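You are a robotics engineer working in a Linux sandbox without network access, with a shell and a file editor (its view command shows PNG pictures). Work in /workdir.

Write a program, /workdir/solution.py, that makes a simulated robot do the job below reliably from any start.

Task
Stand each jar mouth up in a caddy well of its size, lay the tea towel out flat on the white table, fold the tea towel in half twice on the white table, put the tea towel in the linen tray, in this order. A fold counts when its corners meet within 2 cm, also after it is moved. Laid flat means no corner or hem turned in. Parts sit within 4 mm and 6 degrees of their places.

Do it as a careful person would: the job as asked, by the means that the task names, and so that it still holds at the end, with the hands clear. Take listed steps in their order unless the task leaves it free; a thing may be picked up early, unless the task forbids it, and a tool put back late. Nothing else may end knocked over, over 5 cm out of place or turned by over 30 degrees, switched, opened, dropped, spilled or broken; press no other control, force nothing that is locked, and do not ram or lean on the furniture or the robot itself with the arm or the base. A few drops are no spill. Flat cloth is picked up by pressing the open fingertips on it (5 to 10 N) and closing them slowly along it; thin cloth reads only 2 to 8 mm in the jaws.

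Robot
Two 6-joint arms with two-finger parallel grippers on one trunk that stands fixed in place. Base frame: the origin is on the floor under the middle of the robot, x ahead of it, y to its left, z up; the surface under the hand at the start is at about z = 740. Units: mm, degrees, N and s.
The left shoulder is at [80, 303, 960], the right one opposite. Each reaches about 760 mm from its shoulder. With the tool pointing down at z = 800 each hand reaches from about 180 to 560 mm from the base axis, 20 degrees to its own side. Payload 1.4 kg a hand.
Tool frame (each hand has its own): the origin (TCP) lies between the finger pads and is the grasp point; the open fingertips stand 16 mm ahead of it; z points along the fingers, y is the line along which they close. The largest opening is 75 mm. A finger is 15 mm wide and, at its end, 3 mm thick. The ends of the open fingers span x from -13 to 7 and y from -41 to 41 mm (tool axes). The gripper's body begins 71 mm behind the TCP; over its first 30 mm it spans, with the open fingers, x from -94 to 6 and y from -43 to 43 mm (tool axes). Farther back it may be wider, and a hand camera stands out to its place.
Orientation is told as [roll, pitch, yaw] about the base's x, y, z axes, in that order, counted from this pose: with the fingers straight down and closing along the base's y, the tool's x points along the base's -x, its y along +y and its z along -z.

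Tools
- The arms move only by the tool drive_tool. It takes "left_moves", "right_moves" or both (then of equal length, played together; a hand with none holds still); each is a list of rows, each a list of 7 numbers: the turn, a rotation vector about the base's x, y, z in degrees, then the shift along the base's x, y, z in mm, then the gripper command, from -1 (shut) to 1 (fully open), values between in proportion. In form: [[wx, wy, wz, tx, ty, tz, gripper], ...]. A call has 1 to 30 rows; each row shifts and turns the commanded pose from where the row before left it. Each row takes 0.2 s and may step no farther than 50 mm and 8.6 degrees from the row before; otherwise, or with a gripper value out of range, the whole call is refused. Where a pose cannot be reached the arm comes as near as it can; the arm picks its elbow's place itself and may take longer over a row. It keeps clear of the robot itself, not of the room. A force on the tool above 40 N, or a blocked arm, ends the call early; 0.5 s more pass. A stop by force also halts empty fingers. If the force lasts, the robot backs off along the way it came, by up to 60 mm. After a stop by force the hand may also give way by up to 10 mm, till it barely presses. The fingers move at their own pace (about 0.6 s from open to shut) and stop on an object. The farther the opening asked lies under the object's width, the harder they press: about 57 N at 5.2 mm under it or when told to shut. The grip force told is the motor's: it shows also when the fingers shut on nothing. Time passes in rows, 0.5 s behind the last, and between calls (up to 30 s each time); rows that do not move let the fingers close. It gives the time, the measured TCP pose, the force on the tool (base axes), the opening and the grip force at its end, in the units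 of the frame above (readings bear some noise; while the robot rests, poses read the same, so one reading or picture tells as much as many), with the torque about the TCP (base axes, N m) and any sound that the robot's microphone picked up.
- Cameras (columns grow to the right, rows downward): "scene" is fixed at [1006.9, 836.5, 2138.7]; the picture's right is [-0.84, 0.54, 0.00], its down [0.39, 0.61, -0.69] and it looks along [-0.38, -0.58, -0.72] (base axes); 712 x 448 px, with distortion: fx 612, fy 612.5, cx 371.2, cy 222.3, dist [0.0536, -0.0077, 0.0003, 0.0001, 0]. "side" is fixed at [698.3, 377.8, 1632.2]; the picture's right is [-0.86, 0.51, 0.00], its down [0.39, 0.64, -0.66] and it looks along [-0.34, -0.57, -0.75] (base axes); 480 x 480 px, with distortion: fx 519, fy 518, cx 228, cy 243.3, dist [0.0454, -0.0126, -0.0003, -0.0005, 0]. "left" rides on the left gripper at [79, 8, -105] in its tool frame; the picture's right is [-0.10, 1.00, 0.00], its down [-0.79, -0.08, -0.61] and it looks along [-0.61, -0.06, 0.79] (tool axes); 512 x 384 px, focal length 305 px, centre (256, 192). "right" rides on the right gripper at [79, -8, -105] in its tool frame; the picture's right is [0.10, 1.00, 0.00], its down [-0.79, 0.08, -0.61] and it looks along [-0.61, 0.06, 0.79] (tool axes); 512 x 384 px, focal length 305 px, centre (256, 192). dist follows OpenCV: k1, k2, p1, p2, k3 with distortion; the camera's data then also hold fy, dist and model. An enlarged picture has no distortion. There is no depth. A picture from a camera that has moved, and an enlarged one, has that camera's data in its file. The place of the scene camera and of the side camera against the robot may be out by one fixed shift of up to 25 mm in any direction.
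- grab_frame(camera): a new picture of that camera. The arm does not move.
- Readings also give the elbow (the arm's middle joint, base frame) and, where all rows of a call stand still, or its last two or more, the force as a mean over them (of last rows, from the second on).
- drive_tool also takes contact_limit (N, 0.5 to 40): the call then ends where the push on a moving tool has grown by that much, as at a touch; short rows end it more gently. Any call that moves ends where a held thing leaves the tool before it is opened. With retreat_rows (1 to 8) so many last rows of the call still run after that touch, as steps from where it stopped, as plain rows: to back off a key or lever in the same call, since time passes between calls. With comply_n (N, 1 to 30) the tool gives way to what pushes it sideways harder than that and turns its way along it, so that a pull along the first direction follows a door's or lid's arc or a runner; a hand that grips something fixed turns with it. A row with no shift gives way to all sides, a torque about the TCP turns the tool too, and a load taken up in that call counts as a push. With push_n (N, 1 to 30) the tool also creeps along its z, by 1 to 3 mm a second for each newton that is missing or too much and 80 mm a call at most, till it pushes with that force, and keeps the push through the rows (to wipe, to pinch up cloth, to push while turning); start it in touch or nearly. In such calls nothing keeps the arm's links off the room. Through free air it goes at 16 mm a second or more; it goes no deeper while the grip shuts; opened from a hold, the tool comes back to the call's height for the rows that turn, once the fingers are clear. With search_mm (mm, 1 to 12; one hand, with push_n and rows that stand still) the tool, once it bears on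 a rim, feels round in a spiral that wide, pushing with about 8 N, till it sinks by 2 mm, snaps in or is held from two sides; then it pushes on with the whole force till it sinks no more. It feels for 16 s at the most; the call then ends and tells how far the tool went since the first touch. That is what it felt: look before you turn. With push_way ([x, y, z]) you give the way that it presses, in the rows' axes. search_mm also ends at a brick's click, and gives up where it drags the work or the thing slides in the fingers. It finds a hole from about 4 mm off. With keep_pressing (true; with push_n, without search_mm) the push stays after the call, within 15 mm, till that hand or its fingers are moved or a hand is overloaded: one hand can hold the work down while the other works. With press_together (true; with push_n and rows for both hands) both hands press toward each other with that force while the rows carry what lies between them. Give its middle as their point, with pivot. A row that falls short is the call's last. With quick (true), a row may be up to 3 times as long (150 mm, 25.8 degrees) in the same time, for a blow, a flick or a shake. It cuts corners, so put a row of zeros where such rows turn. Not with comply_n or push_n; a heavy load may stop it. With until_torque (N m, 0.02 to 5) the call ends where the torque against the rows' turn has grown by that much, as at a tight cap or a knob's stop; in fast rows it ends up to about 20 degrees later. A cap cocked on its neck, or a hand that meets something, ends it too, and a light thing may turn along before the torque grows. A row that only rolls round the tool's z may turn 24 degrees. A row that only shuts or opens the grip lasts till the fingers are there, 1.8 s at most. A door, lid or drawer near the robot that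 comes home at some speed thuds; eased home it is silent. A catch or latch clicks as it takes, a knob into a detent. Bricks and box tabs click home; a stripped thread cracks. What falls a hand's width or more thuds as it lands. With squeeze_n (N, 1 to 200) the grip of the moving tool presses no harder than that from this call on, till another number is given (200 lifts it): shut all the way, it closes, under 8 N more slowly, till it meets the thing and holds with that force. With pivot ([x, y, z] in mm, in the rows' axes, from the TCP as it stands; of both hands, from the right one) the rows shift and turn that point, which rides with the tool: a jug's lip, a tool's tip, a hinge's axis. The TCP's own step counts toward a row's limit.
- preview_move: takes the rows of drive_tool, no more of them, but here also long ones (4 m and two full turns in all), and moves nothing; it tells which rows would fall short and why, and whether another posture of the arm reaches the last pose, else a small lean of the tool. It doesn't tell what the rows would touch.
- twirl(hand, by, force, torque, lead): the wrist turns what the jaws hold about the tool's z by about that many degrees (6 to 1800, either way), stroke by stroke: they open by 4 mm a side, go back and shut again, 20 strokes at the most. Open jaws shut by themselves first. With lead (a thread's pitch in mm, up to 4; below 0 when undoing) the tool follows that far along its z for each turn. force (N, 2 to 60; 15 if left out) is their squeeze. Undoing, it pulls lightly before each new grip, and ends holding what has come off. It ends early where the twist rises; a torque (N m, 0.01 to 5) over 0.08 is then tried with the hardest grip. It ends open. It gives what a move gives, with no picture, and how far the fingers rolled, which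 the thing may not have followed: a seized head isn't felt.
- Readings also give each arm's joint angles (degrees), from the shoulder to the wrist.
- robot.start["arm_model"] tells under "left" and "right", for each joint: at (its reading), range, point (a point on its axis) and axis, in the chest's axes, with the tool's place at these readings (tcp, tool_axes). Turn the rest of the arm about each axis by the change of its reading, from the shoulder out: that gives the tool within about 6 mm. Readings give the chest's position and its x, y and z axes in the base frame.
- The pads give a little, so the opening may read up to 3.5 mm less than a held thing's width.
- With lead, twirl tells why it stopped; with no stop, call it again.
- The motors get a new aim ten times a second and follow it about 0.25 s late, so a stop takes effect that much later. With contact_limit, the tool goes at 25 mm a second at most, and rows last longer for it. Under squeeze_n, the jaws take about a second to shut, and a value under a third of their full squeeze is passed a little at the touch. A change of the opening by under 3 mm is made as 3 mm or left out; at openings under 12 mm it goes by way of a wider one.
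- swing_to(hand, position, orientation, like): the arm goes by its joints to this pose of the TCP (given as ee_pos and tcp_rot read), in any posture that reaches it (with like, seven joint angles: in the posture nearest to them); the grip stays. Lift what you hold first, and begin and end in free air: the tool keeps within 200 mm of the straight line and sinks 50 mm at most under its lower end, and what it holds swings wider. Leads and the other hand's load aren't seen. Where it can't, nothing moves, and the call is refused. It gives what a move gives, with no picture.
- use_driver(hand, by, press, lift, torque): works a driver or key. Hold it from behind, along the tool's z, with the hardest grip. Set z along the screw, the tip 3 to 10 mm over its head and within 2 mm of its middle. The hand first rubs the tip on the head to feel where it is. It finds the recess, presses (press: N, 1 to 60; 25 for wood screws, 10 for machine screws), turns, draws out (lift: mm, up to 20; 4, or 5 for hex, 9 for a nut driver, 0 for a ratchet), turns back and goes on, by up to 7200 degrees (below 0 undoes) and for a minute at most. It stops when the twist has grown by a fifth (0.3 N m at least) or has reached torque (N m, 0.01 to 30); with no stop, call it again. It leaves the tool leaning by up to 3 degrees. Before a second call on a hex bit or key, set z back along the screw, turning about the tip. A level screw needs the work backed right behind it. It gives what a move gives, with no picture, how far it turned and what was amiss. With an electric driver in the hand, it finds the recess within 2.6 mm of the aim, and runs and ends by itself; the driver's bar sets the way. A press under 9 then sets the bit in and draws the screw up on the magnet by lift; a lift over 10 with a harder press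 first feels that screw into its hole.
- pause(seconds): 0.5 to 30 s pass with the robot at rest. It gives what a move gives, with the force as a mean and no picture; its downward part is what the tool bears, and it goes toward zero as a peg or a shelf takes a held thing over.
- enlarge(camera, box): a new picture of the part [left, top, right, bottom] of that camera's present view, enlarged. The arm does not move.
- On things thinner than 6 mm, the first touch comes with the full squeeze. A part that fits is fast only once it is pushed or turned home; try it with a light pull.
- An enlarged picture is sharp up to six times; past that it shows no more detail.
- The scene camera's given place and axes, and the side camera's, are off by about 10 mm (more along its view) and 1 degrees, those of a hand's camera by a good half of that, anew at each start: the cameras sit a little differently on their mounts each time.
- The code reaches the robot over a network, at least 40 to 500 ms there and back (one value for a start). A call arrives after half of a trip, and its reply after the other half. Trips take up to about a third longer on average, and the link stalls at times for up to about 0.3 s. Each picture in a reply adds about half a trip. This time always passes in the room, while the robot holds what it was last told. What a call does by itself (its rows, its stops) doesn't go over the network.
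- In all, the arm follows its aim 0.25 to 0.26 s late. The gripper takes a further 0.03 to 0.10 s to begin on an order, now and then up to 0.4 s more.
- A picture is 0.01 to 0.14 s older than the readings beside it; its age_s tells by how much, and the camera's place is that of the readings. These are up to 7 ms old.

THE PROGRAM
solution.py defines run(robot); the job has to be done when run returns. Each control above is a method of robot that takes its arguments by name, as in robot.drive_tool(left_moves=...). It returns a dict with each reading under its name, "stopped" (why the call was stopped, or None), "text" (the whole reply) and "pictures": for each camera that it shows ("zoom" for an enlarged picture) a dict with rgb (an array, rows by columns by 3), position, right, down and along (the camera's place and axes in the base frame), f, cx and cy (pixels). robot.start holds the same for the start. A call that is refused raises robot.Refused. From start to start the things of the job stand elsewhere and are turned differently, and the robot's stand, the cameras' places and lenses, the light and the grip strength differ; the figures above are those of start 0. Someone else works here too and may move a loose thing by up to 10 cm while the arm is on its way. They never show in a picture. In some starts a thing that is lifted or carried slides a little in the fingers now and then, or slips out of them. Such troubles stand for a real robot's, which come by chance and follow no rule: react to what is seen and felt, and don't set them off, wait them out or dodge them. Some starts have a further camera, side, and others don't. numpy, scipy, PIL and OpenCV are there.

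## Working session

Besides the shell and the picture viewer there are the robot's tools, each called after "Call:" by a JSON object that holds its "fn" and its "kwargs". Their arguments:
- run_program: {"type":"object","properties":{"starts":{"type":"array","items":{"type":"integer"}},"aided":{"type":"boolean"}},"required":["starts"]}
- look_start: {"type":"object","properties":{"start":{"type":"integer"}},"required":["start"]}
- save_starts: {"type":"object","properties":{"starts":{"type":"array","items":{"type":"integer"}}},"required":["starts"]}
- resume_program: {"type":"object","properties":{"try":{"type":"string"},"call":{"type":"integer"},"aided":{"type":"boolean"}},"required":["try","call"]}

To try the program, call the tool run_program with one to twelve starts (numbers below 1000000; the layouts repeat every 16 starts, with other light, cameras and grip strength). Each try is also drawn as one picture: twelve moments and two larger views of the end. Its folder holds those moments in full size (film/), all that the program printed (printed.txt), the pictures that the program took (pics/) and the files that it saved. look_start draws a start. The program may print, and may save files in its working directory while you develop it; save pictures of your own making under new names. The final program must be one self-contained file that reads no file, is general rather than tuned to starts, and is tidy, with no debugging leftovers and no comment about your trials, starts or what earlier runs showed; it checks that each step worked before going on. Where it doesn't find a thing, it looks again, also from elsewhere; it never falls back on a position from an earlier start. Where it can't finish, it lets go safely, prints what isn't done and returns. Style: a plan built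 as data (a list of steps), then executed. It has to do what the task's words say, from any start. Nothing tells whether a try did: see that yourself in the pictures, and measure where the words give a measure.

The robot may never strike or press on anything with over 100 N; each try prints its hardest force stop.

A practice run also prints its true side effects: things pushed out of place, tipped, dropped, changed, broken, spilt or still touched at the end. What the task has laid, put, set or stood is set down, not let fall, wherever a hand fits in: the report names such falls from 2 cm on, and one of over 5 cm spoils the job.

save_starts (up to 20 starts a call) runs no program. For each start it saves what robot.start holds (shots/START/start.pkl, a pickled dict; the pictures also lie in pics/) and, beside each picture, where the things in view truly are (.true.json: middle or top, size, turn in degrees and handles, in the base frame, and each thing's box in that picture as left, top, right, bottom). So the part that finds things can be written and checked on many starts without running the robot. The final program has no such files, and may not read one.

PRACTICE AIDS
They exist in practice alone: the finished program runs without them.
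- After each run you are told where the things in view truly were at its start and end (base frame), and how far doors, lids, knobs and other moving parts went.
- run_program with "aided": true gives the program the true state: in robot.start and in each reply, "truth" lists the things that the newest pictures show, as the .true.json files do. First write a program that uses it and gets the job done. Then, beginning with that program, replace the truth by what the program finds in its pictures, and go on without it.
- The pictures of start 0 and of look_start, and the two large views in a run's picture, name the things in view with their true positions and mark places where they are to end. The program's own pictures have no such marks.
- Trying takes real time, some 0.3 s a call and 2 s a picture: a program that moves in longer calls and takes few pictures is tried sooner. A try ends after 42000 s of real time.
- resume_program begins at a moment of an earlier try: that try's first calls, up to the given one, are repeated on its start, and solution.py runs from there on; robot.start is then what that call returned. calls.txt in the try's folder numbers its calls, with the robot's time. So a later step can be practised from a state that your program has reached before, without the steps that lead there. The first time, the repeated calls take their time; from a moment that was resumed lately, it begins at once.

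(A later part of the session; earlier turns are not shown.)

```bash
cd /workdir; cat > /tmp/a.py <<'EOF'
import sys; sys.path.insert(0,'/workdir/dev')
from t37 import *
for s,h,lo,hi in ((5,'right',186,195),(5,'left',192,197),(5,'right',252,262),(11,'right',280,294),(0,'left',345,350)):
    print('--',s,h)
    for i,n,k,r,st,lag,f in walk(f'019_start{s}'):
        if lo<=i<=hi: print(i,n[:5],len(k.get(h+'_moves',[])),round(r['time'],1),np.array(r[h+'_ee_pos']).round().astype(int),np.delete(r[h+'_joint angles'],2).round().astype(int),lag[h][2].round(1),np.array(r[h+'_ft_force']).round().astype(int),r[h+'_width'],'F' if f else '')
EOF
python3 /tmp/a.py | sed 's/  */ /g'; python3 - <<'EOF'
import sys; sys.path.insert(0,'/workdir/dev')
from lg import *
L=load('019_start11',False); last=None
for i,(n,k,r) in enumerate(L):
    for t in r.get('truth') or []:
        if t['name']=='linen tray' and t['centre']!=last: last=t['centre']; print(i,n,last,t['yaw'])
print(L[287][2]['text'][:900])
print([t for t in L[244][2]['truth'] if 'towel' in t['name']])
EOF
```

```text
-- 5 right
186 drive 4 369.3 [ 618 -212 790] [ 8 68 42 49 94 21] [-0.9 1.9 -1.7 1. 0.7 -1.3] [-7 0 0] 3.0 
187 drive 2 370.4 [ 618 -215 787] [ 8 69 41 49 94 21] [-1.2 2.1 -2.2 1.2 3.3 -1.7] [-7 2 0] 3.0 
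190 drive 2 373.0 [ 616 -209 787] [ 9 69 41 49 94 21] [-1.6 1.9 -1.9 0.8 3.8 -2. ] [4 1 1] 53.6 F
191 swing 0 373.9 [ 616 -209 787] [ 9 69 41 49 93 21] [-0. 0.3 -0.6 0.4 0.1 0.1] [ 0 -1 0] 53.6 
192 swing 0 374.8 [ 616 -209 787] [ 9 69 41 49 93 21] [-0. 0.3 -0.6 0.4 0.1 0.1] [-1 -1 0] 53.6 
193 drive 16 379.0 [ 627 -222 860] [ 9 56 53 42 99 19] [ 0.3 -1.9 -1.2 0.8 0.4 -0.6] [ 0 -1 -1] 53.6 
-- 5 left
192 swing 0 374.8 [605 143 764] [ 19 69 48 41 105 20] [ 0. 0.2 -0.4 0.3 -0. 0. ] [-1 0 -1] 53.6 
193 drive 16 379.0 [602 141 827] [ 18 74 21 65 102 19] [ 0.4 1.9 -4. 2.5 0.5 0.5] [3 0 0] 53.6 
196 drive 20 385.1 [ 324 187 1173] [ 41 -16 85 77 106 -85] [-0.3 -0.6 -2.7 0.5 -0.7 0.8] [-1 1 -3] 53.6 F
197 swing 0 386.0 [ 323 188 1162] [ 42 -16 87 77 107 -85] [ 0. 0. -1.9 0.1 0.1 0. ] [-2 1 -2] 53.6 
-- 5 right
252 drive 6 540.3 [602 -76 760] [ 24 64 61 22 100 19] [ 0.4 0.7 3. 2.6 -0.2 -0.2] [-5 -2 10] 2.8 
253 drive 0 543.6 [603 -76 763] [ 24 64 61 22 100 19] [ 0.5 1. 3.2 2.6 -0.4 -0.2] [-2 -1 3] 2.8 F
254 swing 0 544.5 [603 -76 763] [ 24 64 61 22 100 19] [ 0.5 1. 3.1 2.7 -0.5 -0.2] [ 1 -1 2] 2.8 
255 drive 0 546.8 [603 -76 763] [ 24 64 61 22 100 19] [ 0.4 1. 3.2 2.6 -0.5 -0.2] [-1 0 1] 2.6 
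256 drive 0 549.1 [604 -76 764] [ 24 64 61 22 100 19] [ 0.4 1. 3.2 2.6 -0.5 -0.2] [-1 -1 1] 2.6 
257 drive 2 550.4 [603 -76 764] [ 24 64 61 22 100 19] [ 0.4 1. 3.2 2.6 -0.5 -0.2] [0 0 0] 45.0 
258 drive 12 553.5 [638 -67 950] [ 23 60 30 49 100 19] [ 0. -4.5 13.4 -1.5 0.2 -0.7] [-6 -3 -1] 45.0 
259 drive 0 557.8 [638 -67 952] [ 23 60 28 49 100 19] [ 0. -4.8 14.5 -2.2 0.2 -0.7] [-6 -2 0] 45.0 
261 drive 18 559.6 [646 -66 976] [ 23 64 16 54 100 17] [ 1.9 -81.3 73.8 22.8 -17.3 -86.5] [-2 0 0] 75.0 F
262 swing 0 560.5 [645 -66 977] [ 23 63 19 53 100 16] [-0.1 1.3 -2.4 1.1 -0.1 0.1] [-3 -2 0] 75.0 
-- 11 right
280 drive 7 517.3 [ 264 127 1083] [ 69 15 73 52 117 62] [-1.1 -1.8 1.1 3.7 0.8 -1.5] [0 6 2] 2.4 
281 drive 30 523.9 [611 133 785] [37 81 33 16 99 54] [-0.9 -3.2 2.4 -2.5 1.7 1.1] [ 5 5 -2] 2.4 
282 drive 2 524.9 [616 134 796] [37 80 33 15 99 55] [-0.8 -2.1 1.4 -1.1 1.4 0.6] [ 5 6 -1] 2.4 
283 drive 2 525.9 [617 132 796] [37 79 34 14 99 54] [-1. -2. 0.8 -0.2 1.9 -0.6] [ 4 5 -1] 2.4 
286 drive 2 527.4 [625 122 795] [ 36 79 34 14 100 54] [-0.2 -2.1 0.9 -0.3 0.8 -0.4] [ 4 3 -2] 42.4 
287 drive 14 531.3 [595 99 784] [36 81 25 34 98 54] [-0.4 -2.1 -7.5 1.3 -0.3 -0.4] [-5 -3 1] 42.4 F
288 swing 0 532.1 [592 97 774] [36 82 25 35 98 54] [-0. -0.9 0.4 -0.6 -0. -0.1] [3 3 1] 42.4 
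289 swing 0 532.9 [594 98 780] [36 82 25 34 98 54] [-0. -0.4 0.3 -0.2 0. -0. ] [2 2 1] 42.4 
290 drive 0 534.0 [594 98 780] [36 82 25 34 98 54] [-0. -0.4 0.1 -0.2 0. -0. ] [3 2 1] 42.4 
291 drive 0 535.8 [594 98 780] [36 82 25 34 98 54] [-0. -0.4 0.1 -0.2 0. -0. ] [3 2 1] 42.4 
292 drive 2 537.0 [596 102 784] [36 81 26 33 98 54] [-0.1 0. -0.5 1.3 0.4 -0.2] [-1 0 0] 60.2 
293 drive 4 538.9 [584 96 783] [36 80 26 37 98 54] [-0.1 -1.6 -2.5 -1.4 0.2 -0. ] [ 4 2 -1] 60.2 F
294 swing 0 539.7 [590 101 802] [36 79 26 36 98 54] [-0. 1.2 0.5 0.9 0. 0.1] [-6 -4 1] 60.2 
-- 0 left
346 drive 26 749.8 [ 190 -136 1075] [ 77 17 70 56 108 31] [-0.3 -1.3 -1.3 0.8 -0.7 -0.5] [ 0 0 -3] 1.8 
347 drive 9 752.3 [ 193 -124 1078] [ 76 12 76 52 106 30] [ 0.5 -1.8 1.4 0.8 -0.1 1. ] [ 0 -5 2] 1.8 
348 drive 7 754.4 [ 194 -116 1080] [ 76 9 80 50 106 30] [ 0.9 -1.6 1. 4. -1.2 1.6] [ 0 -6 2] 1.8 
349 drive 29 761.4 [ 523 -192 787] [ 49 83 23 28 100 -2] [ 1.7 5.7 -5.7 7.1 -0.7 1.3] [-7 8 2] 1.8 F
350 swing 0 762.3 [ 518 -186 773] [ 49 83 26 28 100 -2] [ 1.7 5.7 -7.9 7.1 -0.6 1.3] [-13 15 1] 1.8 
0 start [442.0, -55.0, 752.0] -90.0
292 drive_tool [442.0, -57.0, 752.0] -90.0
295 drive_tool [442.0, -58.0, 752.0] -91.0
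296 drive_tool [441.0, -58.0, 752.0] -91.0
418 drive_tool [443.0, -58.0, 752.0] -91.0
419 drive_tool [454.0, -42.0, 752.0] -93.0
422 drive_tool [215.0, 3.0, 1019.0] -90.0
423 drive_tool [214.0, -11.0, 1020.0] -90.0
424 drive_tool [548.0, -26.0, 762.0] -93.0
425 drive_tool [560.0, -15.0, 765.0] -91.0
426 grab_frame [561.0, -15.0, 766.0] -91.0
427 grab_frame [562.0, -14.0, 766.0] -91.0
428 drive_tool [562.0, -10.0, 752.0] -91.0
time: 531.3
left_ee_pos: [622.0, 495.7, 849.7]
left_tcp_rot: [1.3, -38.7, -6.4]
left_ft_force: [0.2, 0.1, -0.1]
left_torque: [0.0, 0.02, -0.01]
left_width: 42.4
left_grip_force: 0.1
left_joint angles: [-22.1, 56.0, 0.0, 57.0, 31.3, 73.8, -22.8]
left_elbow: [281.0, 389.8, 1106.9]
right_ee_pos: [595.0, 98.6, 783.5]
right_tcp_rot: [30.1, -27.8, -28.3]
right_ft_force: [-5.4, -3.2, 0.6]
right_torque: [0.06, -0.03, -0.01]
right_width: 42.4
right_grip_force: 0.0
right_joint angles: [35.7, 81.2, 0.0, 25.2, 34.3, 98.2, 53.5]
right_elbow: [288.0, -136.1, 999.9]
left joints allow a turn about the tool's z of: [90.0, -140.0]
right joints allow a turn about the tool's z of: [60.0, 0.0]
chest position: [-0.3, 0.2, 959.8]
chest axes: [[1.0, 0.0, 0.0], [0.0, 1.0, 0.0], [0.0, 0.0, 1.0]]
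stops so far: 2
stopped in row 14 (right hand): the arm was blocked; the commanded pose is now the measured one
[{'name': 'tea towel', 'centre': [476.0, 243.0, 761.0], 'corners': [[466.0, 404.0, 756.0], [472.0, 104.0, 744.0], [498.0, 110.0, 772.0], [493.0, 400.0, 742.0]], 'top_z': 802.0, 'own_corners': [[476.0, 262.0, 741.0], [484.0, 99.0, 770.0], [439.0, 230.0, 796.0], [493.0, 400.0, 742.0]], 'lies_open': 0.25}]
```

```bash
cd /workdir
cat > /tmp/a.py <<'EOF'
import sys; sys.path.insert(0,'/workdir/dev')
from t37 import *
for s,h,lo,hi in ((11,'right',245,281),):
    for i,n,k,r,st,lag,f in walk(f'019_start{s}'):
        if lo<=i<=hi and (h+'_moves' in k or n=='swing_to'): print(i,n[:5],len(k.get(h+'_moves',[])),round(r['time'],1),np.array(r[h+'_ee_pos']).round().astype(int),np.delete(r[h+'_joint angles'],2).round().astype(int),lag[h][0].round(),lag[h][2].round(1),np.array(r[h+'_ft_force']).round().astype(int),r[h+'_width'],'F' if f else '',[l for l in r['text'].split('\n') if not l.startswith(('left','right_','right j','time','chest','stops so'))])
print(st.arms[1].offset/DEG, st.arms[1].friction)
import collections; C=collections.Counter(); import re
for s in (0,2,4,5,6,7,9,11,12,15):
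    for n,k,r in load(f'019_start{s}',False):
        if n in('drive_tool','swing_to'):
            for l in r['text'].split('\n'):
                if not l.startswith(('left_','right_','right j','left j','time','chest','stops so')): C[re.sub(r'[-0-9.]+','#',l).replace('right','left')[:150]]+=1
for k,v in C.items(): print(v,k)
EOF
python3 /tmp/a.py | sed 's/  */ /g'
```

```text
246 drive 17 441.1 [487 123 838] [ 49 59 55 32 117 42] [ 8. -1. -5.] [-0.4 1.2 -0.6 -1.4 1. -0.7] [-4 -4 0] 54.0 []
250 drive 8 447.7 [490 126 789] [ 47 73 34 46 109 44] [ -0. -6. -11.] [-0.6 1.2 -0.5 0.8 -0.7 0.4] [-4 -5 1] 54.0 []
251 drive 9 450.1 [489 125 765] [ 47 75 36 42 109 43] [-11. -16. -39.] [-0.5 3. 1.7 -0.1 -0.8 -0.6] [0 1 7] 54.0 []
252 drive 6 457.2 [498 149 770] [ 48 81 24 45 111 45] [-37. -31. -64.] [ 0.1 8.1 -5.6 9.8 -2.1 -0.4] [ -9 -11 8] 2.4 F ['stopped in row 6 (right hand): the arm was blocked; the commanded pose is now the measured one']
253 swing 0 458.0 [498 149 769] [ 48 82 23 45 111 45] [-0. 1. 1.] [ 0. -0.2 0.1 0. -0.1 0. ] [-3 -4 4] 2.4 []
254 swing 0 458.7 [498 148 769] [ 48 82 24 45 111 45] [-0. 1. 1.] [ 0.1 -0. -0.2 0.2 -0. 0. ] [-4 -4 4] 2.4 []
257 drive 2 464.1 [498 149 769] [ 48 82 23 45 111 45] [0. 0. 1.] [ 0. -0.5 0.7 -0.4 0. -0.1] [-3 -4 2] 45.1 []
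258 drive 4 465.5 [498 149 769] [ 48 82 23 45 111 45] [-0. -0. -0.] [-0. 0.1 -0.2 0.1 0. -0. ] [-3 -3 2] 45.1 []
261 drive 19 474.3 [ 142 -74 1166] [ 46 -28 95 73 69 64] [-3. -4. -5.] [-0.6 -0.4 0.9 0.9 -0.7 0.2] [0 1 2] 75.1 []
266 drive 17 490.4 [489 152 838] [ 50 64 46 33 113 36] [ 1. 6. -5.] [ 0.5 1.5 -1.3 -0.9 0.8 -0.7] [-4 -5 -1] 42.1 []
270 drive 5 496.6 [490 155 790] [ 50 68 50 25 113 35] [ -4. -3. -19.] [ 0.4 1.7 0.5 -0.8 0.7 -0.4] [0 0 0] 42.1 []
271 drive 9 499.0 [490 156 766] [ 51 70 50 22 114 36] [-20. -17. -46.] [ 0.2 3.1 1.9 1.2 -0.6 0.8] [0 0 7] 42.1 []
272 drive 6 502.0 [492 155 766] [ 51 70 50 22 114 36] [-21. -16. -46.] [ 0.3 3.2 1.6 1.8 -1.2 0.6] [-1 -2 7] 2.4 []
275 drive 21 507.8 [ 263 202 1073] [ 76 37 46 60 130 66] [-2. 2. 1.] [ 0.6 0.9 -1.7 1.1 1.1 0.9] [-1 -3 -1] 2.4 []
276 drive 7 509.8 [ 265 185 1072] [ 75 32 53 58 128 65] [ 2. -2. 12.] [-0.5 -1.8 1. -1.4 -0.7 -0.3] [0 7 3] 2.4 []
277 drive 7 511.8 [ 267 166 1073] [ 73 27 60 56 126 64] [ 1. -2. 11.] [-0.5 -1.6 0.6 -1.1 -0.9 -0.2] [1 5 2] 2.4 []
278 drive 6 513.6 [ 267 149 1075] [ 72 23 65 55 123 63] [ 2. -3. 10.] [-0.5 -1.8 1. -1.1 -0.6 -0.2] [1 5 2] 2.4 []
279 drive 6 515.4 [ 267 137 1079] [ 71 19 69 53 120 63] [ 2. -10. 6.] [-0.7 -1.8 1.1 0.3 -0.1 -0.7] [1 6 3] 2.4 []
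280 drive 7 517.3 [ 264 127 1083] [ 69 15 73 52 117 62] [ 4. -24. -2.] [-1.1 -1.8 1.1 3.7 0.8 -1.5] [0 6 2] 2.4 []
281 drive 30 523.9 [611 133 785] [37 81 33 16 99 54] [16. -7. 28.] [-0.9 -3.2 2.4 -2.5 1.7 1.1] [ 5 5 -2] 2.4 []
[-0.69 -0.42 0.67 2.61 1.4 -2.67] [1.25 0.74 1.01 1.17 0.93 0.87]
6 stopped in row # (left hand): the arm was blocked; the commanded pose is now the measured one
3 stopped in row # (left hand): the held thing left the tool; the commanded pose is now the measured one
7 left hand out of reach, approached as far as the arm can: row # (row #: the arm would meet the other arm; short by # mm and # degrees)
1 left hand out of reach, approached as far as the arm can: row # (row #: the arm can't take that pose from this posture; short by # mm and # degrees)
2 stopped in row # (left hand): the arm was blocked (hand on something outside); the commanded pose is now the measured one
1 left hand out of reach, approached as far as the arm can: row # (row #: the arm is stretched; short by # mm and # degrees)
3 stopped in row # (left hand): the arm was blocked (arm near the other arm); the commanded pose is now the measured one
```

```bash
cd /workdir
python3 dev/pick.py 4 019 2:201,228,267,293,325,352 5:242 6:325,350 15:274 12:230,255
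```

```text
(no output)
```

View /workdir/view/a.png

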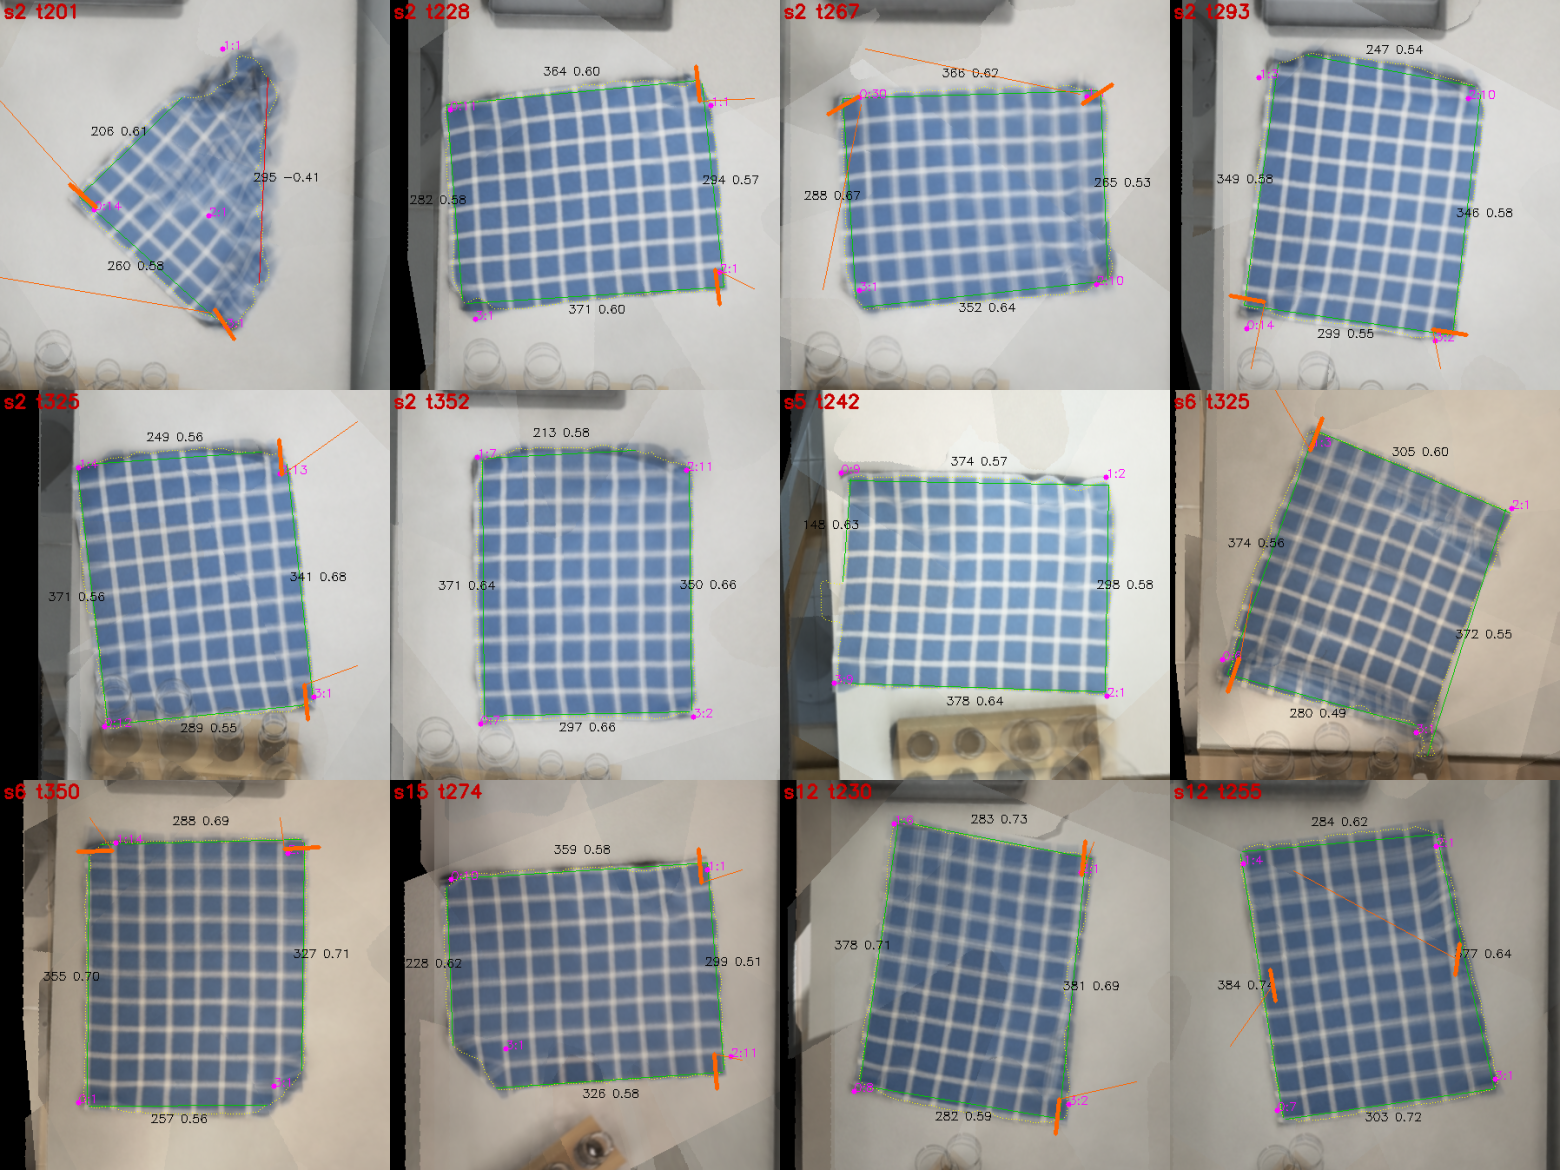

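```bash
cd /workdir; python3 dev/rows.py 019 2:1,2,3,4 12:1,2
```

```text
(no output)
```

View /workdir/view/a.png

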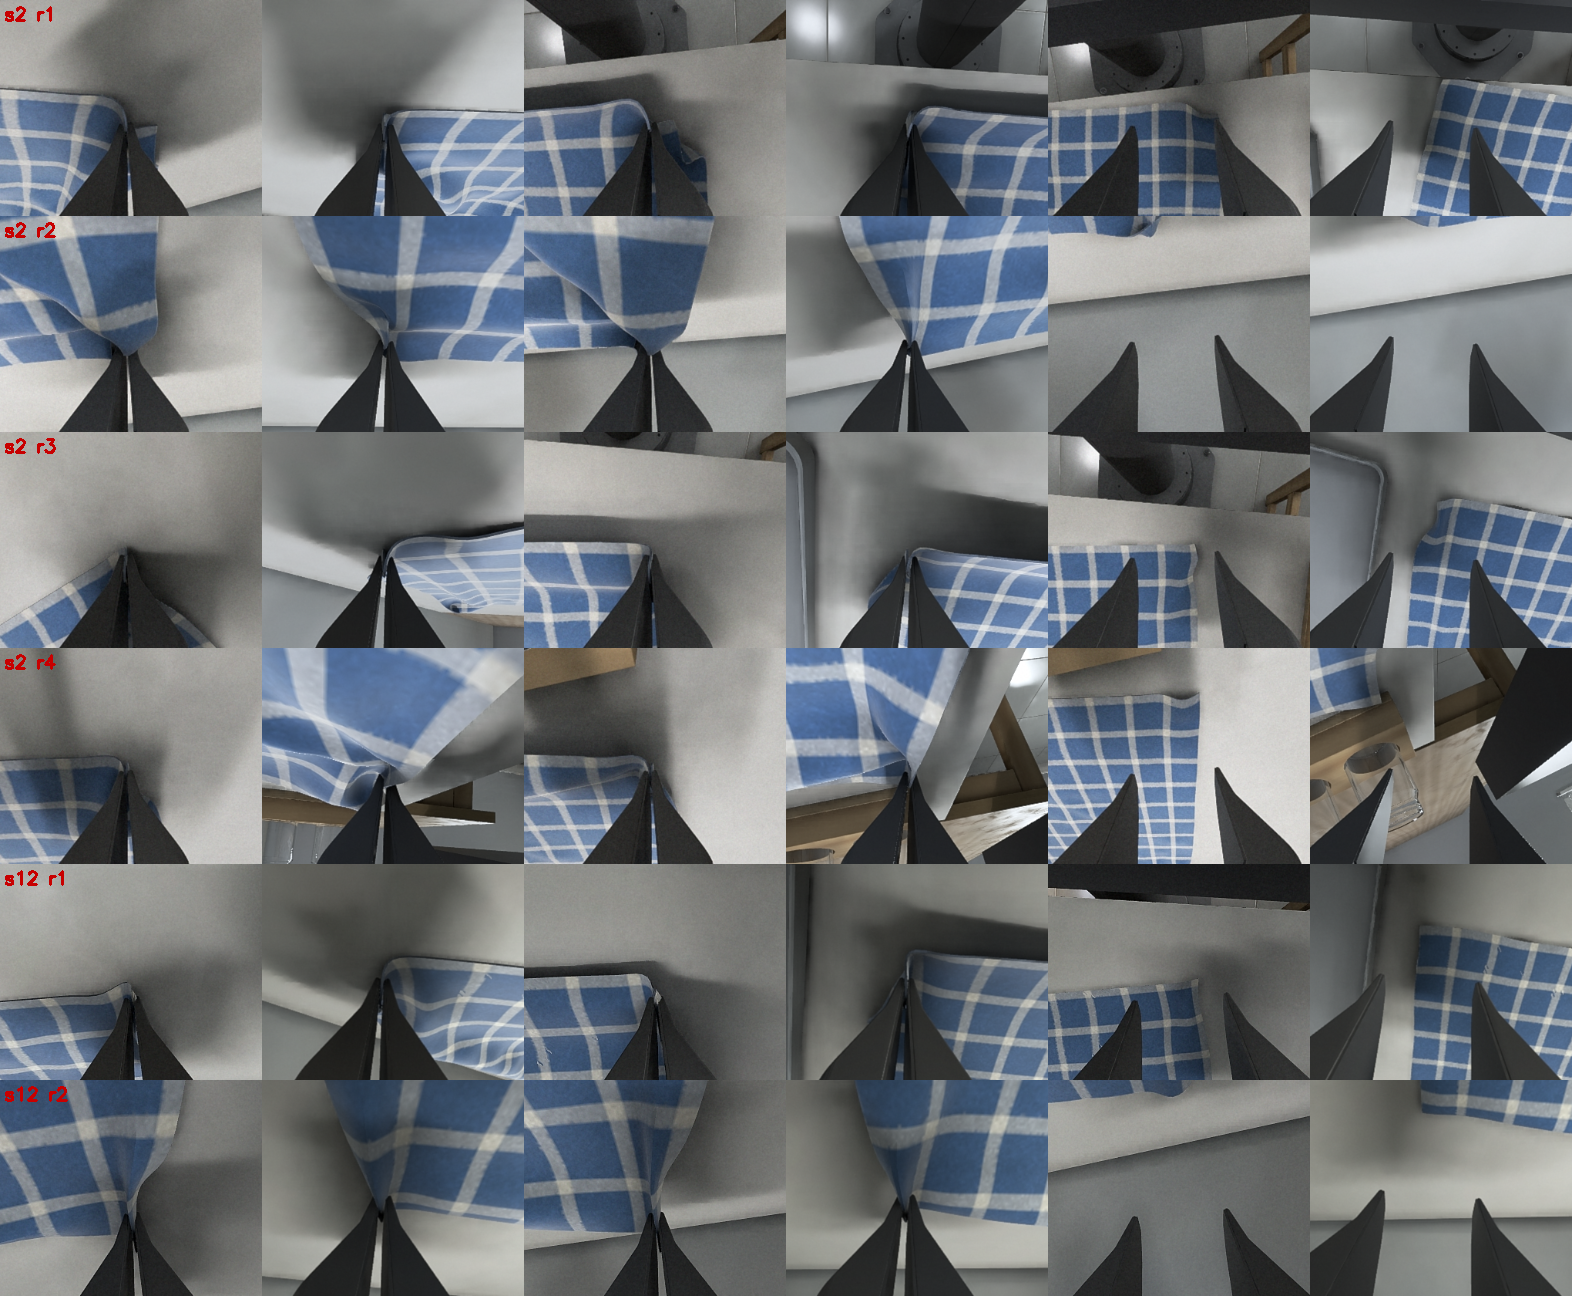

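```bash
cd /workdir; cat > dev/pics.py <<'EOF'
# pics.py COLS H RUN start:call,call ...
import sys; sys.path.insert(0,'/workdir/dev')
from lg import *; from mont import mont
ims=[]
for a in sys.argv[4:]:
    s,calls=a.split(':'); L=load(f'{sys.argv[3]}_start{s}',False)
    for c in calls.split(','):
        c=int(c)
        while not L[c][2]['pictures']: c-=1
        im=np.ascontiguousarray(cv2.imdecode(list(L[c][2]['pictures'].values())[0]['rgb'],1)[...,::-1]); cv2.putText(im,f's{s} {c}',(4,20),0,.6,(0,0,200),2); ims.append(im)
mont(ims,int(sys.argv[1]),'/workdir/view/a.png',int(sys.argv[2]))
EOF
python3 dev/pics.py 2 500 019 12:226,251 2:289,348
```

```text
(no output)
```

View /workdir/view/a.png

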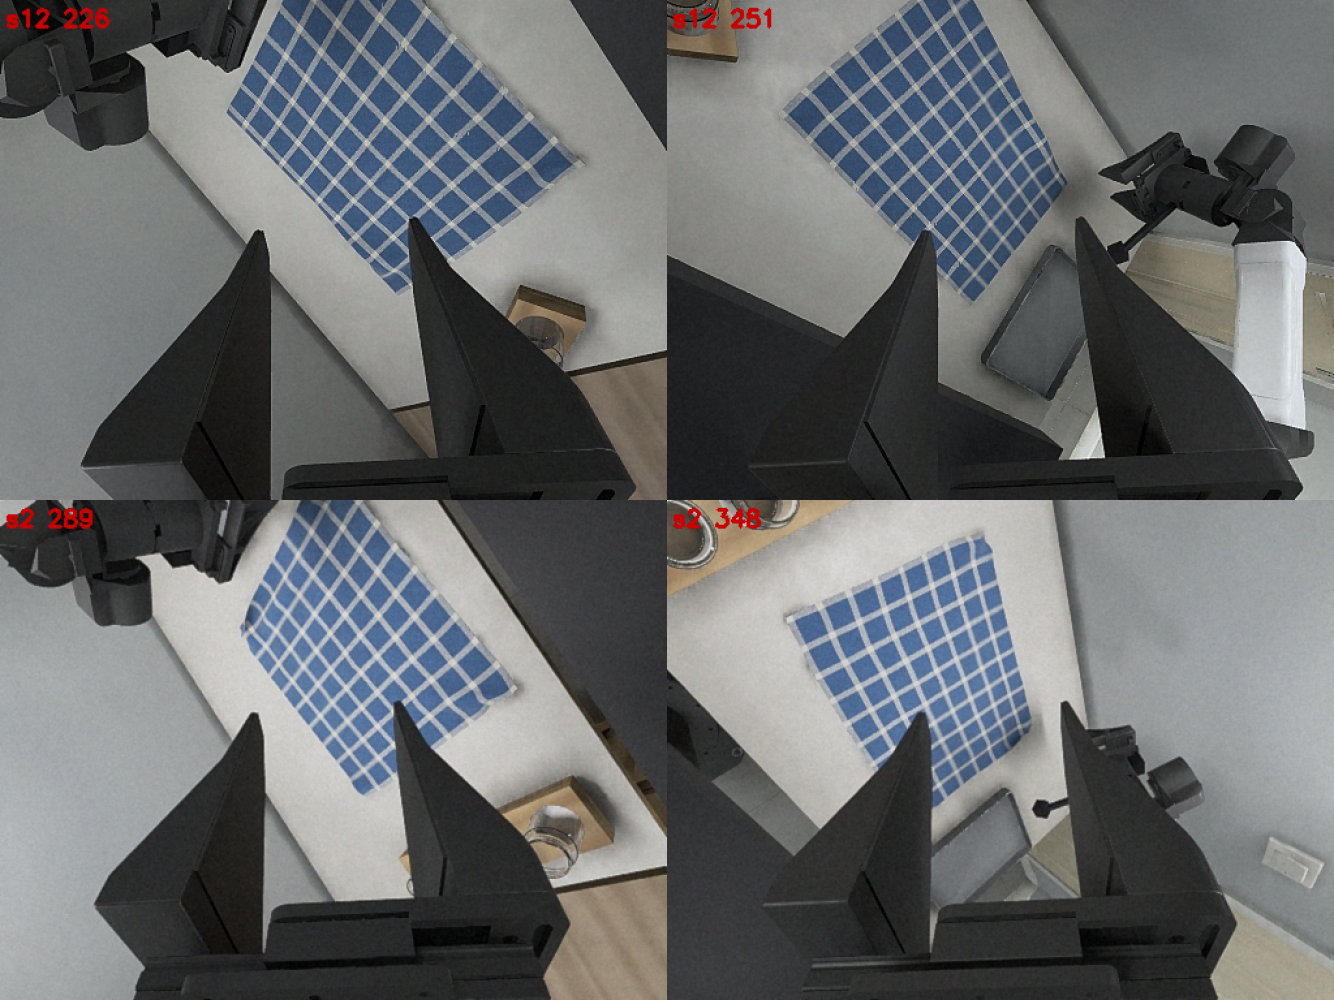

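```bash
cd /workdir
grep -n "\.send(\|resync\|\.call(" src/*.py | grep -v "^src/20"; sed -n 1,105p src/00_head.py | grep -n "^def \|^class \|^[A-Z]" ; cat runs/019_start11/out.txt | dev/c.sh | grep -E "^\[41[0-9]|^\[42[0-1]" | cut -c1-200; grep -n "TRAY" src/3*.py src/40*.py | head
```

```text
src/50_station.py:103:                reply = self.rig.call("enlarge", camera=camera.name, box=[*low.tolist(), *high.tolist()])
src/50_station.py:105:        return View(camera, self.rig.call("grab_frame", camera=camera.name)["pictures"][camera.name], self.arms)
src/72_towel_haul.py:156:            rig.send({arm: aims[arm] for arm in arms}, self.kind.opening * np.array([1, 0.8, 0.6, 0.4, 0, 0]))
3:Lengths are in mm and angles in radians, unless a name says degrees. A pose is a pair of a
21:TABLE_Z = 740.0
22:UP = np.array([0.0, 0.0, 1.0])
23:DEG = np.pi / 180
26:class Trouble(Exception):
30:class Slip(Trouble):
36:def norm(v):
40:def unit(v):
45:def at_height(point, z):
51:def heading(angle):
55:def bearing(v):
59:def wrap(angle, period=2 * np.pi):
63:def turn_about(axis, angle):
75:def from_rotvec(v):
79:def to_rotvec(matrix):
83:def left_of(way):
87:def tilted(tilt):
92:def tilt_of(axis):
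96:def attitude(yaw, lean):
101:def outside_prism(beside, above):
[411 874s] see_towel t411 area 0.81 seen 1.00 rag 23 sides [267 382 265 361] true [348 388 270 210 444 432] [ 1 14 1 1] err [15 34 39 20] 0.88
[411 874s] best_haul c5.0 gap145 r [507 61]>[623 80] l [520 381]>[623 431] [CORNER_PINCH]
[418 898s] follow [r [-1.1 0.4 5.6] 9.3 l [ 2.1 -0.4 4.7] 6.9]
[419 905s] send [r 2.7 51.3 l 3.0 13.5]
[421 905s] pinch c5.0 gap145 r [507 61]>[623 80] l [520 381]>[623 431] [2.7 51.3 [11 -9 3] 3.0 13.5 [3 7 1]]
src/35_calib.py:6:TRAY_HALF, TRAY_TOP, TRAY_FLOOR = np.array([127.5, 107.5]), TABLE_Z + 25, TABLE_Z + 4
src/35_calib.py:55:        rim = rectangle_outline(TRAY_HALF, TRAY_TOP, 7, (0.3, 0.4, 0.3), inset=18, is_rim=True)
src/35_calib.py:56:        return cls(place, TRAY_HALF, TRAY_TOP, [rim])
src/40_find.py:144:    lines = grid.merge(views, (TRAY_TOP + TRAY_FLOOR) / 2, dark_line)
src/40_find.py:146:    return best_rectangle(grid, lambda normal: lines, TRAY_HALF - 2, table.outside(grid.points) < -30)
```

```bash
cd /workdir; cat > /tmp/e.py <<'EOF'
import sys; sys.path.insert(0,'/workdir/dev'); from ed import *
sub('10_arm.py',
('''    def slack(self, q):
''','''    def shift_tip(self, q, shift):
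        """Postures like q with the fingertips shifted; the hand leans over where the joints would run out."""
        leans = np.outer(np.arange(0, 40, 2), [1, -1]).reshape(-1, *[1] * q.ndim) * DEG
        postures = self.reach_tip(self.tip_at(q) + shift, self.forward(q + leans * np.eye(6)[3])[1])
        slack = np.minimum(self.slack(postures), np.minimum(self.slack(q), 0) - DEG)
        return np.take_along_axis(postures, slack.argmax(axis=0)[None, ..., None], axis=0)[0]

    def slack(self, q):
'''),
("np.concatenate([hand[:, 3], np.full(len(limb), 46.0)]))","np.concatenate([hand[:, 3], LIMB_RADII]))"),
("FINGER_COUNT = 2","LIMB_RADII = np.array([46, 46, 46, 46, 46, 46, 46, 66, 52, 50, 46])\nFINGER_COUNT = 2"),
("JOINT_LOW = np.array([-146, -86, 18,","JOINT_LOW = np.array([-146, -86, 24,"),
("JOINT_RESERVE = np.array([6, 5, 12,","JOINT_RESERVE = np.array([6, 5, 7,"))
sub('20_rig.py',
('''one row each, and perhaps of openings."""''','''one row each, and perhaps of openings.

        Returns why the arms did not get through it, if they did not.
        """'''),
('''                for arm in parts:
                    self.resync(arm)
                if reply["stopped"] or max(abs(arm.read - s[-1, :6]).max() for arm, s in series.items()) > 5 * DEG:
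                    raise (Slip if "left the tool" in fault else Trouble)(f"a move fell short: {fault}")
                break
''','''                for arm in self.arms:
                    self.resync(arm)
                if "left the tool" in fault:
                    raise Slip("something slipped from the fingers")
                return fault
        return None
'''),
('''        self.send(aims)
        if not press:
''','''        fault = self.send(aims)
        if fault and any(norm(arm.tip - arm.tip_at(path[-1])) > 35 for arm, path in paths.items()):
            raise Trouble(f"a move fell short: {fault}")
        if not (press or fault):
'''))
between('45_room.py','def gap_between(','    return (np.sqrt(np.maximum(squares, 0))','''def gap_between(arm, joints, other, other_joints, openings=(FULL_OPENING, FULL_OPENING)):
    """Distance between the two arms, as they are or, if that is less, as the robot reads them."""
    return np.minimum(*(ball_gap(*arm.balls(joints - share * arm.offset, openings[0]),
                                 *other.balls(other_joints - share * other.offset, openings[1])) for share in (0, 1)))


def ball_gap(mine, my_radii, theirs, their_radii):
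    squares = ((mine ** 2).sum(-1)[..., :, None] + (theirs ** 2).sum(-1)[..., None, :]
               - 2 * mine @ np.swapaxes(theirs, -1, -2))
''')
sub('50_station.py',
("((0, 15), (0, 30), (25, 0), (25, 20), (-25, 10))","((0, 15), (0, 30), (10, 3), (25, 0), (25, 20), (-25, 10))"),
('''        for vias in sorted(itertools.product(detours(start), detours(goal)), key=length):
''','''        narrow = None
        for vias in sorted(itertools.product(detours(start), detours(goal)), key=length):
'''),
('''            if (self.clearance(arm, path, opening, ignore) > needed).all():
                return path
        raise Trouble(f"the {arm.name} arm has no clear way")
''','''            gaps = self.clearance(arm, path, opening, ignore)
            if (gaps > needed).all():
                return path
            if narrow is None and (gaps > np.minimum(needed - 3, 10)).all():
                narrow = path
        if narrow is None:
            raise Trouble(f"the {arm.name} arm has no clear way")
        return narrow
'''))
sub('70_towel_see.py',("room.table.outside(grid.points) < 10","room.table.outside(grid.points) < -5"))
sub('72_towel_haul.py',
('''        position, tool = arm.forward(self.paths[arm][index])
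        return arm.inverse(position + shift, tool)
''','''        return arm.shift_tip(self.paths[arm][index], shift)
'''),
('''    place does. They let go with their tips at the height `drop`.
''','''    place does. They let go with their tips at the height `drop`. With `scoop`, the hand is canted
    by that angle, the outer finger low.
'''),
("    drop: float\n","    drop: float\n    scoop: float = 0.0\n"),
('''            usable = (margin > 6) & ((index > 1) | (abs(cant) < DEG))
            gaps = self.room.clearance(arm, joints[usable], self.kind.opening) - 4
            margin[usable] = np.minimum(margin[usable], gaps)
''','''            usable = (margin > 6) & ((index != 1) | (abs(cant - self.kind.scoop * np.cos(flip)) < DEG))
            for opening in np.linspace(self.kind.opening, 0, 4 if index == 1 else 1):
                margin[usable] = np.minimum(margin[usable], self.room.clearance(arm, joints[usable], opening) - 4)
'''),
('''        if any(towel.has_moved(station.look(station.cameras[arm.name])) for arm in self.paths):''',
'''        if any(map(towel.has_moved, station.watch(surroundings(towel.outline, 60)))):'''),
('''                arm, (position, tool) = pull.arm, pull.arm.pose
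                inward = -self.kind.lead * tool[:, 1] * (tool[:, 1] @ heading(pull.outward[0]))
                aims[arm] = arm.aim + np.outer([0.3, 0.55, 0.8, 1, 1, 1], arm.inverse(position + inward, tool) - arm.joints)
            rig.send({arm: aims[arm] for arm in arms}, self.kind.opening * np.array([1, 0.8, 0.6, 0.4, 0, 0]))
''','''                arm, line = pull.arm, at_height(pull.arm.pose[1][:, 1], 0.0)
                inward = -self.kind.lead * line * (line @ heading(pull.outward[0]))
                aims[arm] = arm.aim + np.outer([0.3, 0.55, 0.8, 1, 1, 1], arm.shift_tip(arm.joints, inward) - arm.joints)
            if rig.send({arm: aims[arm] for arm in arms}, self.kind.opening * np.array([1, 0.8, 0.6, 0.4, 0, 0])):
                rig.set_jaws(dict.fromkeys(arms, 0.0))
'''))
sub('/workdir/dev/tw.py',("lambda r,h,a,b,**k:","lambda r,h,a,b,*s,**k:"))
EOF
cat dev/ed.py; python3 /tmp/e.py; python3 build.py; tail -18 src/45_room.py
```

```text
def sub(p,*pairs):
    p='/workdir/src/'+p.removeprefix('src/') if not p.startswith('/') else p; s=open(p).read()
    for a,b in pairs:
        assert s.count(a)==1,(p,a,s.count(a)); s=s.replace(a,b)
    open(p,'w').write(s)
def between(p,start,end,new):
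    """replace from `start` up to (not including) `end` (None: to the end)"""
    p='/workdir/src/'+p.removeprefix('src/') if not p.startswith('/') else p; s=open(p).read()
    assert s.count(start)==1,(p,start,s.count(start)); i=s.index(start); j=s.index(end,i+1) if end else len(s)
    open(p,'w').write(s[:i]+new+s[j:])
2682 lines
        gaps = np.minimum(self.free_space(centres + np.outer(radii < 9, lift * UP), ignore), over_table)
        if not self.table:
            gaps = np.minimum(gaps, SAFE_RADIUS - norm((centres - arm.base)[..., :2]))
        return np.minimum((gaps - radii).min(axis=-1), arm.own_gap(centres, radii))


def gap_between(arm, joints, other, other_joints, openings=(FULL_OPENING, FULL_OPENING)):
    """Distance between the two arms, as they are or, if that is less, as the robot reads them."""
    return np.minimum(*(ball_gap(*arm.balls(joints - share * arm.offset, openings[0]),
                                 *other.balls(other_joints - share * other.offset, openings[1])) for share in (0, 1)))


def ball_gap(mine, my_radii, theirs, their_radii):
    squares = ((mine ** 2).sum(-1)[..., :, None] + (theirs ** 2).sum(-1)[..., None, :]
               - 2 * mine @ np.swapaxes(theirs, -1, -2))
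    return (np.sqrt(np.maximum(squares, 0)) - my_radii[:, None] - their_radii).min(axis=(-1, -2))
```

```bash
cd /workdir
cat > dev/kit.py <<'EOF'
FILM=[]
def film(st,around,cams,label='',name='film1.png',cols=5):
    for c in cams:
        v=st.look(st.cameras[c[:-1]]) if c.endswith('!') else st.look(st.cameras[c],around)
        im=np.zeros((234,312,3),np.uint8)
        if v:
            x=v.rgb[0:255,86:426] if c.endswith('!') else v.rgb; k=min(312/x.shape[1],234/x.shape[0]); x=cv2.resize(x,None,fx=k,fy=k,interpolation=cv2.INTER_AREA)[:234,:312]; im[:x.shape[0],:x.shape[1]]=x[...,::-1]
        cv2.putText(im,f'{label} {c}',(3,14),0,.5,(0,0,220),1); FILM.append(im)
    r=FILM+[0*FILM[0]]*(-len(FILM)%cols); cv2.imwrite(name,np.vstack([np.hstack(r[i:i+cols]) for i in range(0,len(r),cols)]))
def tell(st,label,*a):
    c=towel_truth(st,SPY); d=norm(c[:,None]-c); say(label,*a,(c-[0,0,740]).round().astype(int).tolist(),[int(d[i,j]) for i,j in ((0,1),(3,2),(0,3),(1,2),(0,2),(1,3))],SPY.known['tea towel'].get('lies_open'),SPY.known['tea towel'].get('top_z'),[(a.width,a.grip_force) for a in st.arms]); return c
def close(h,force,ramp=(1,.8,.6,.4,0,0),arms=None):
    arms=arms or list(h.paths); h.press(arms,force); aims={}; say('pressed',[(a.tip.round(),a.force.round()) for a in arms])
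    for p in h.pulls:
        a=p.arm; line=at_height(a.pose[1][:,1],0.0); inward=-h.kind.lead*line*(line@heading(p.outward[0]))
        aims[a]=a.aim+np.outer(np.minimum(1,.3+1.2*(1-np.array(ramp))),a.shift_tip(a.joints,inward)-a.joints)
    h.rig.send({a:aims[a] for a in arms},h.kind.opening*np.array(ramp))
def probe(st,arm,spot,outward,kind,force,label,ramp=(1,.8,.6,.4,0,0),lift=40):
    track=spot+np.outer([0,lift/2,lift,10],UP); h=Haul(st,[Pull(arm,track,np.full(4,outward),10*UP)],kind); say(label,'cost',round(h.cost,1))
    arm.opening=kind.opening; st.travel(arm,h.paths[arm][0],rest=2); other=st.rig.other(arm).name; around=surroundings(spot,70,40)
    close(h,force,ramp); tell(st,'closed',arm.tip.round()); film(st,around,[arm.name+'!',other],label+' shut')
    try: h.rig.follow({arm:h.paths[arm][SUBSTEPS+2:3*SUBSTEPS+1]},.3,rest=2)
    except Slip: say('SLIP')
    tell(st,'lifted',arm.tip.round()); film(st,around,[arm.name+'!',other,'scene'],label+' up')
    return h
EOF
cat > dev/x_r.py <<'EOF'
def experiment(robot):
    st=restore(robot,'/workdir/runs/019_start4/t342.pk'); L,R=st.arms; c=tell(st,'start')
    a,b=at_height(c[0],TABLE_Z),at_height(c[3],TABLE_Z); along=unit(b-a); inward=-left_of(along)
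    st.park(R); st.overlook([L],(a+b)/2+square_steps(120,60))
    h=probe(st,R,a+80*along+35*inward,bearing(along),Pinch(75,0,6,20,13),14,'wide hard',np.append(np.linspace(1,.28,8),[0,0]))
    h.advance(3*SUBSTEPS,4*SUBSTEPS); h.release(); tell(st,'released')
    h=probe(st,R,b-75*along+22*inward,bearing(-inward),Pinch(46,20,6,20,13,15*DEG),3,'scoop')
EOF
sed -i "s/for f in ('harness','jr','tw')/for f in ('harness','jr','tw','kit')/" build.py; python3 build.py x_r.py; python3 dev/fake.py 4 runs/019_start4/t342.pk; cat /tmp/fake_start4/out.txt | dev/c.sh | cut -c1-200
```

```text
2829 lines
[0 0s] start [[502 -94 3] [426 -221 27] [551 -178 25] [556 30 1]] [150 209 134 131 100 283] 0.27 805.0 [45.8 0.1 45.8 0.1]
[3 10s] wide hard cost 1.1
[10 25s] pressed [[552 -43 643] [0 1 0]]
[11 27s] closed [552. -43. 643] [[502 -94 3] [426 -221 27] [551 -178 25] [556 30 1]] [150 209 134 131 100 283] 0.27 805.0 [46.0 0.1 2 0.1]
[14 30s] lifted [566. -34. 780] [[502 -94 3] [426 -221 27] [551 -178 25] [556 30 1]] [150 209 134 131 100 283] 0.27 805.0 [46.0 0.1 2 0.1]
[20 34s] released [[502 -94 3] [426 -221 27] [551 -178 25] [556 30 1]] [150 209 134 131 100 283] 0.27 805.0 [46.0 0.1 75.0 0.1]
[20 34s] scoop cost 1.1
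[23 40s] pressed [[518 -44 724] [0 1 0]]
[24 41s] closed [535. -51. 724] [[502 -94 3] [426 -221 27] [551 -178 25] [556 30 1]] [150 209 134 131 100 283] 0.27 805.0 [46.0 0.1 2 0.1]
[27 44s] lifted [546. -48. 780] [[502 -94 3] [426 -221 27] [551 -178 25] [556 30 1]] [150 209 134 131 100 283] 0.27 805.0 [46.0 0.1 2 0.1]
[30 44s] END maxrss 118
```

Call:
{"fn": "resume_program", "kwargs": {"try": "019_start4", "call": 342, "aided": true}}

```text
start 4: the program ran to its end; ended at 725 s after 26 calls; force stops 0; side effects: none; picture: runs/020_start4/film.png
truly, at the start (base frame, mm): jar caddy middle [452.0, 300.0, 757.0], turned -90.0 degrees; small washed jar middle [565.0, 141.0, 773.0], turned -70.0 degrees; small washed jar middle [347.0, 211.0, 773.0], turned -120.0 degrees; large washed jar middle [668.0, 85.0, 787.0], turned -152.0 degrees; large washed jar middle [395.0, 97.0, 787.0], turned 73.0 degrees; tea towel middle [509.0, -115.0, 758.0], its own corners [[502.0, -95.0, 743.0], [425.0, -222.0, 767.0], [550.0, -180.0, 765.0], [556.0, 28.0, 741.0]], 27% lying open; white table top [542.0, -85.0, 740.0], turned 90.0 degrees; tray top [442.0, -405.0, 744.0], turned -90.0 degrees
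truly, at the end (base frame, mm): jar caddy middle [451.0, 300.0, 757.0], turned -88.0 degrees; small washed jar middle [403.0, 299.0, 783.0], turned -51.0 degrees; small washed jar middle [341.0, 296.0, 783.0], turned -26.0 degrees; large washed jar middle [473.0, 300.0, 797.0], turned -153.0 degrees; large washed jar middle [552.0, 303.0, 797.0], turned 106.0 degrees; tea towel middle [440.0, 19.0, 745.0], its own corners [[336.0, -83.0, 747.0], [358.0, -112.0, 741.0], [345.0, 156.0, 741.0], [337.0, 150.0, 751.0]], 46% lying open; white table top [542.0, -85.0, 740.0], turned 90.0 degrees; tray top [442.0, -405.0, 744.0], turned -90.0 degrees
```

```bash
cd /workdir; d=$(ls -dt runs/*/ | head -1); echo $d; cat $d/out.txt | dev/c.sh | cut -c1-220; cp $d/film1.png view/a.png
```

```text
runs/020_start4/
[0 0s] start [[350 -119 8] [367 -125 2] [359 192 1] [354 194 13]] [19 13 313 317 311 319] 0.5 758.0 [45.8 0.1 45.8 0.1]
[3 688s] wide hard cost 0.2
[6 697s] pressed [[385 -41 742] [ 1 -2 20]]
[7 701s] closed [385. -35. 741] [[353 -79 21] [364 -96 1] [340 162 1] [334 162 14]] [28 14 241 259 242 259] 0.45 765.0 [45.8 0.0 11.7 51.5]
[10 704s] lifted [385. -41. 777] [[338 -72 1] [359 -107 1] [338 159 1] [329 151 14]] [40 17 224 266 231 260] 0.45 794.0 [45.8 0.1 11.0 47.7]
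[16 710s] released [[336 -82 7] [358 -111 1] [338 159 1] [328 150 14]] [36 18 233 270 241 263] 0.46 772.0 [45.8 0.1 74.8 0.1]
[16 710s] scoop cost 1.0
[19 718s] pressed [[353 117 752] [-3 -3 13]]
[20 720s] closed [368. 124. 745] [[336 -82 7] [358 -111 1] [365 158 1] [359 148 17]] [36 19 231 269 241 259] 0.43 776.0 [45.8 0.1 0.0 39.7]
[23 724s] lifted [374. 116. 775] [[336 -82 7] [358 -111 1] [344 157 1] [336 151 11]] [36 14 233 268 239 263] 0.46 769.0 [45.8 0.0 0.0 39.2]
[26 724s] END maxrss 108
```

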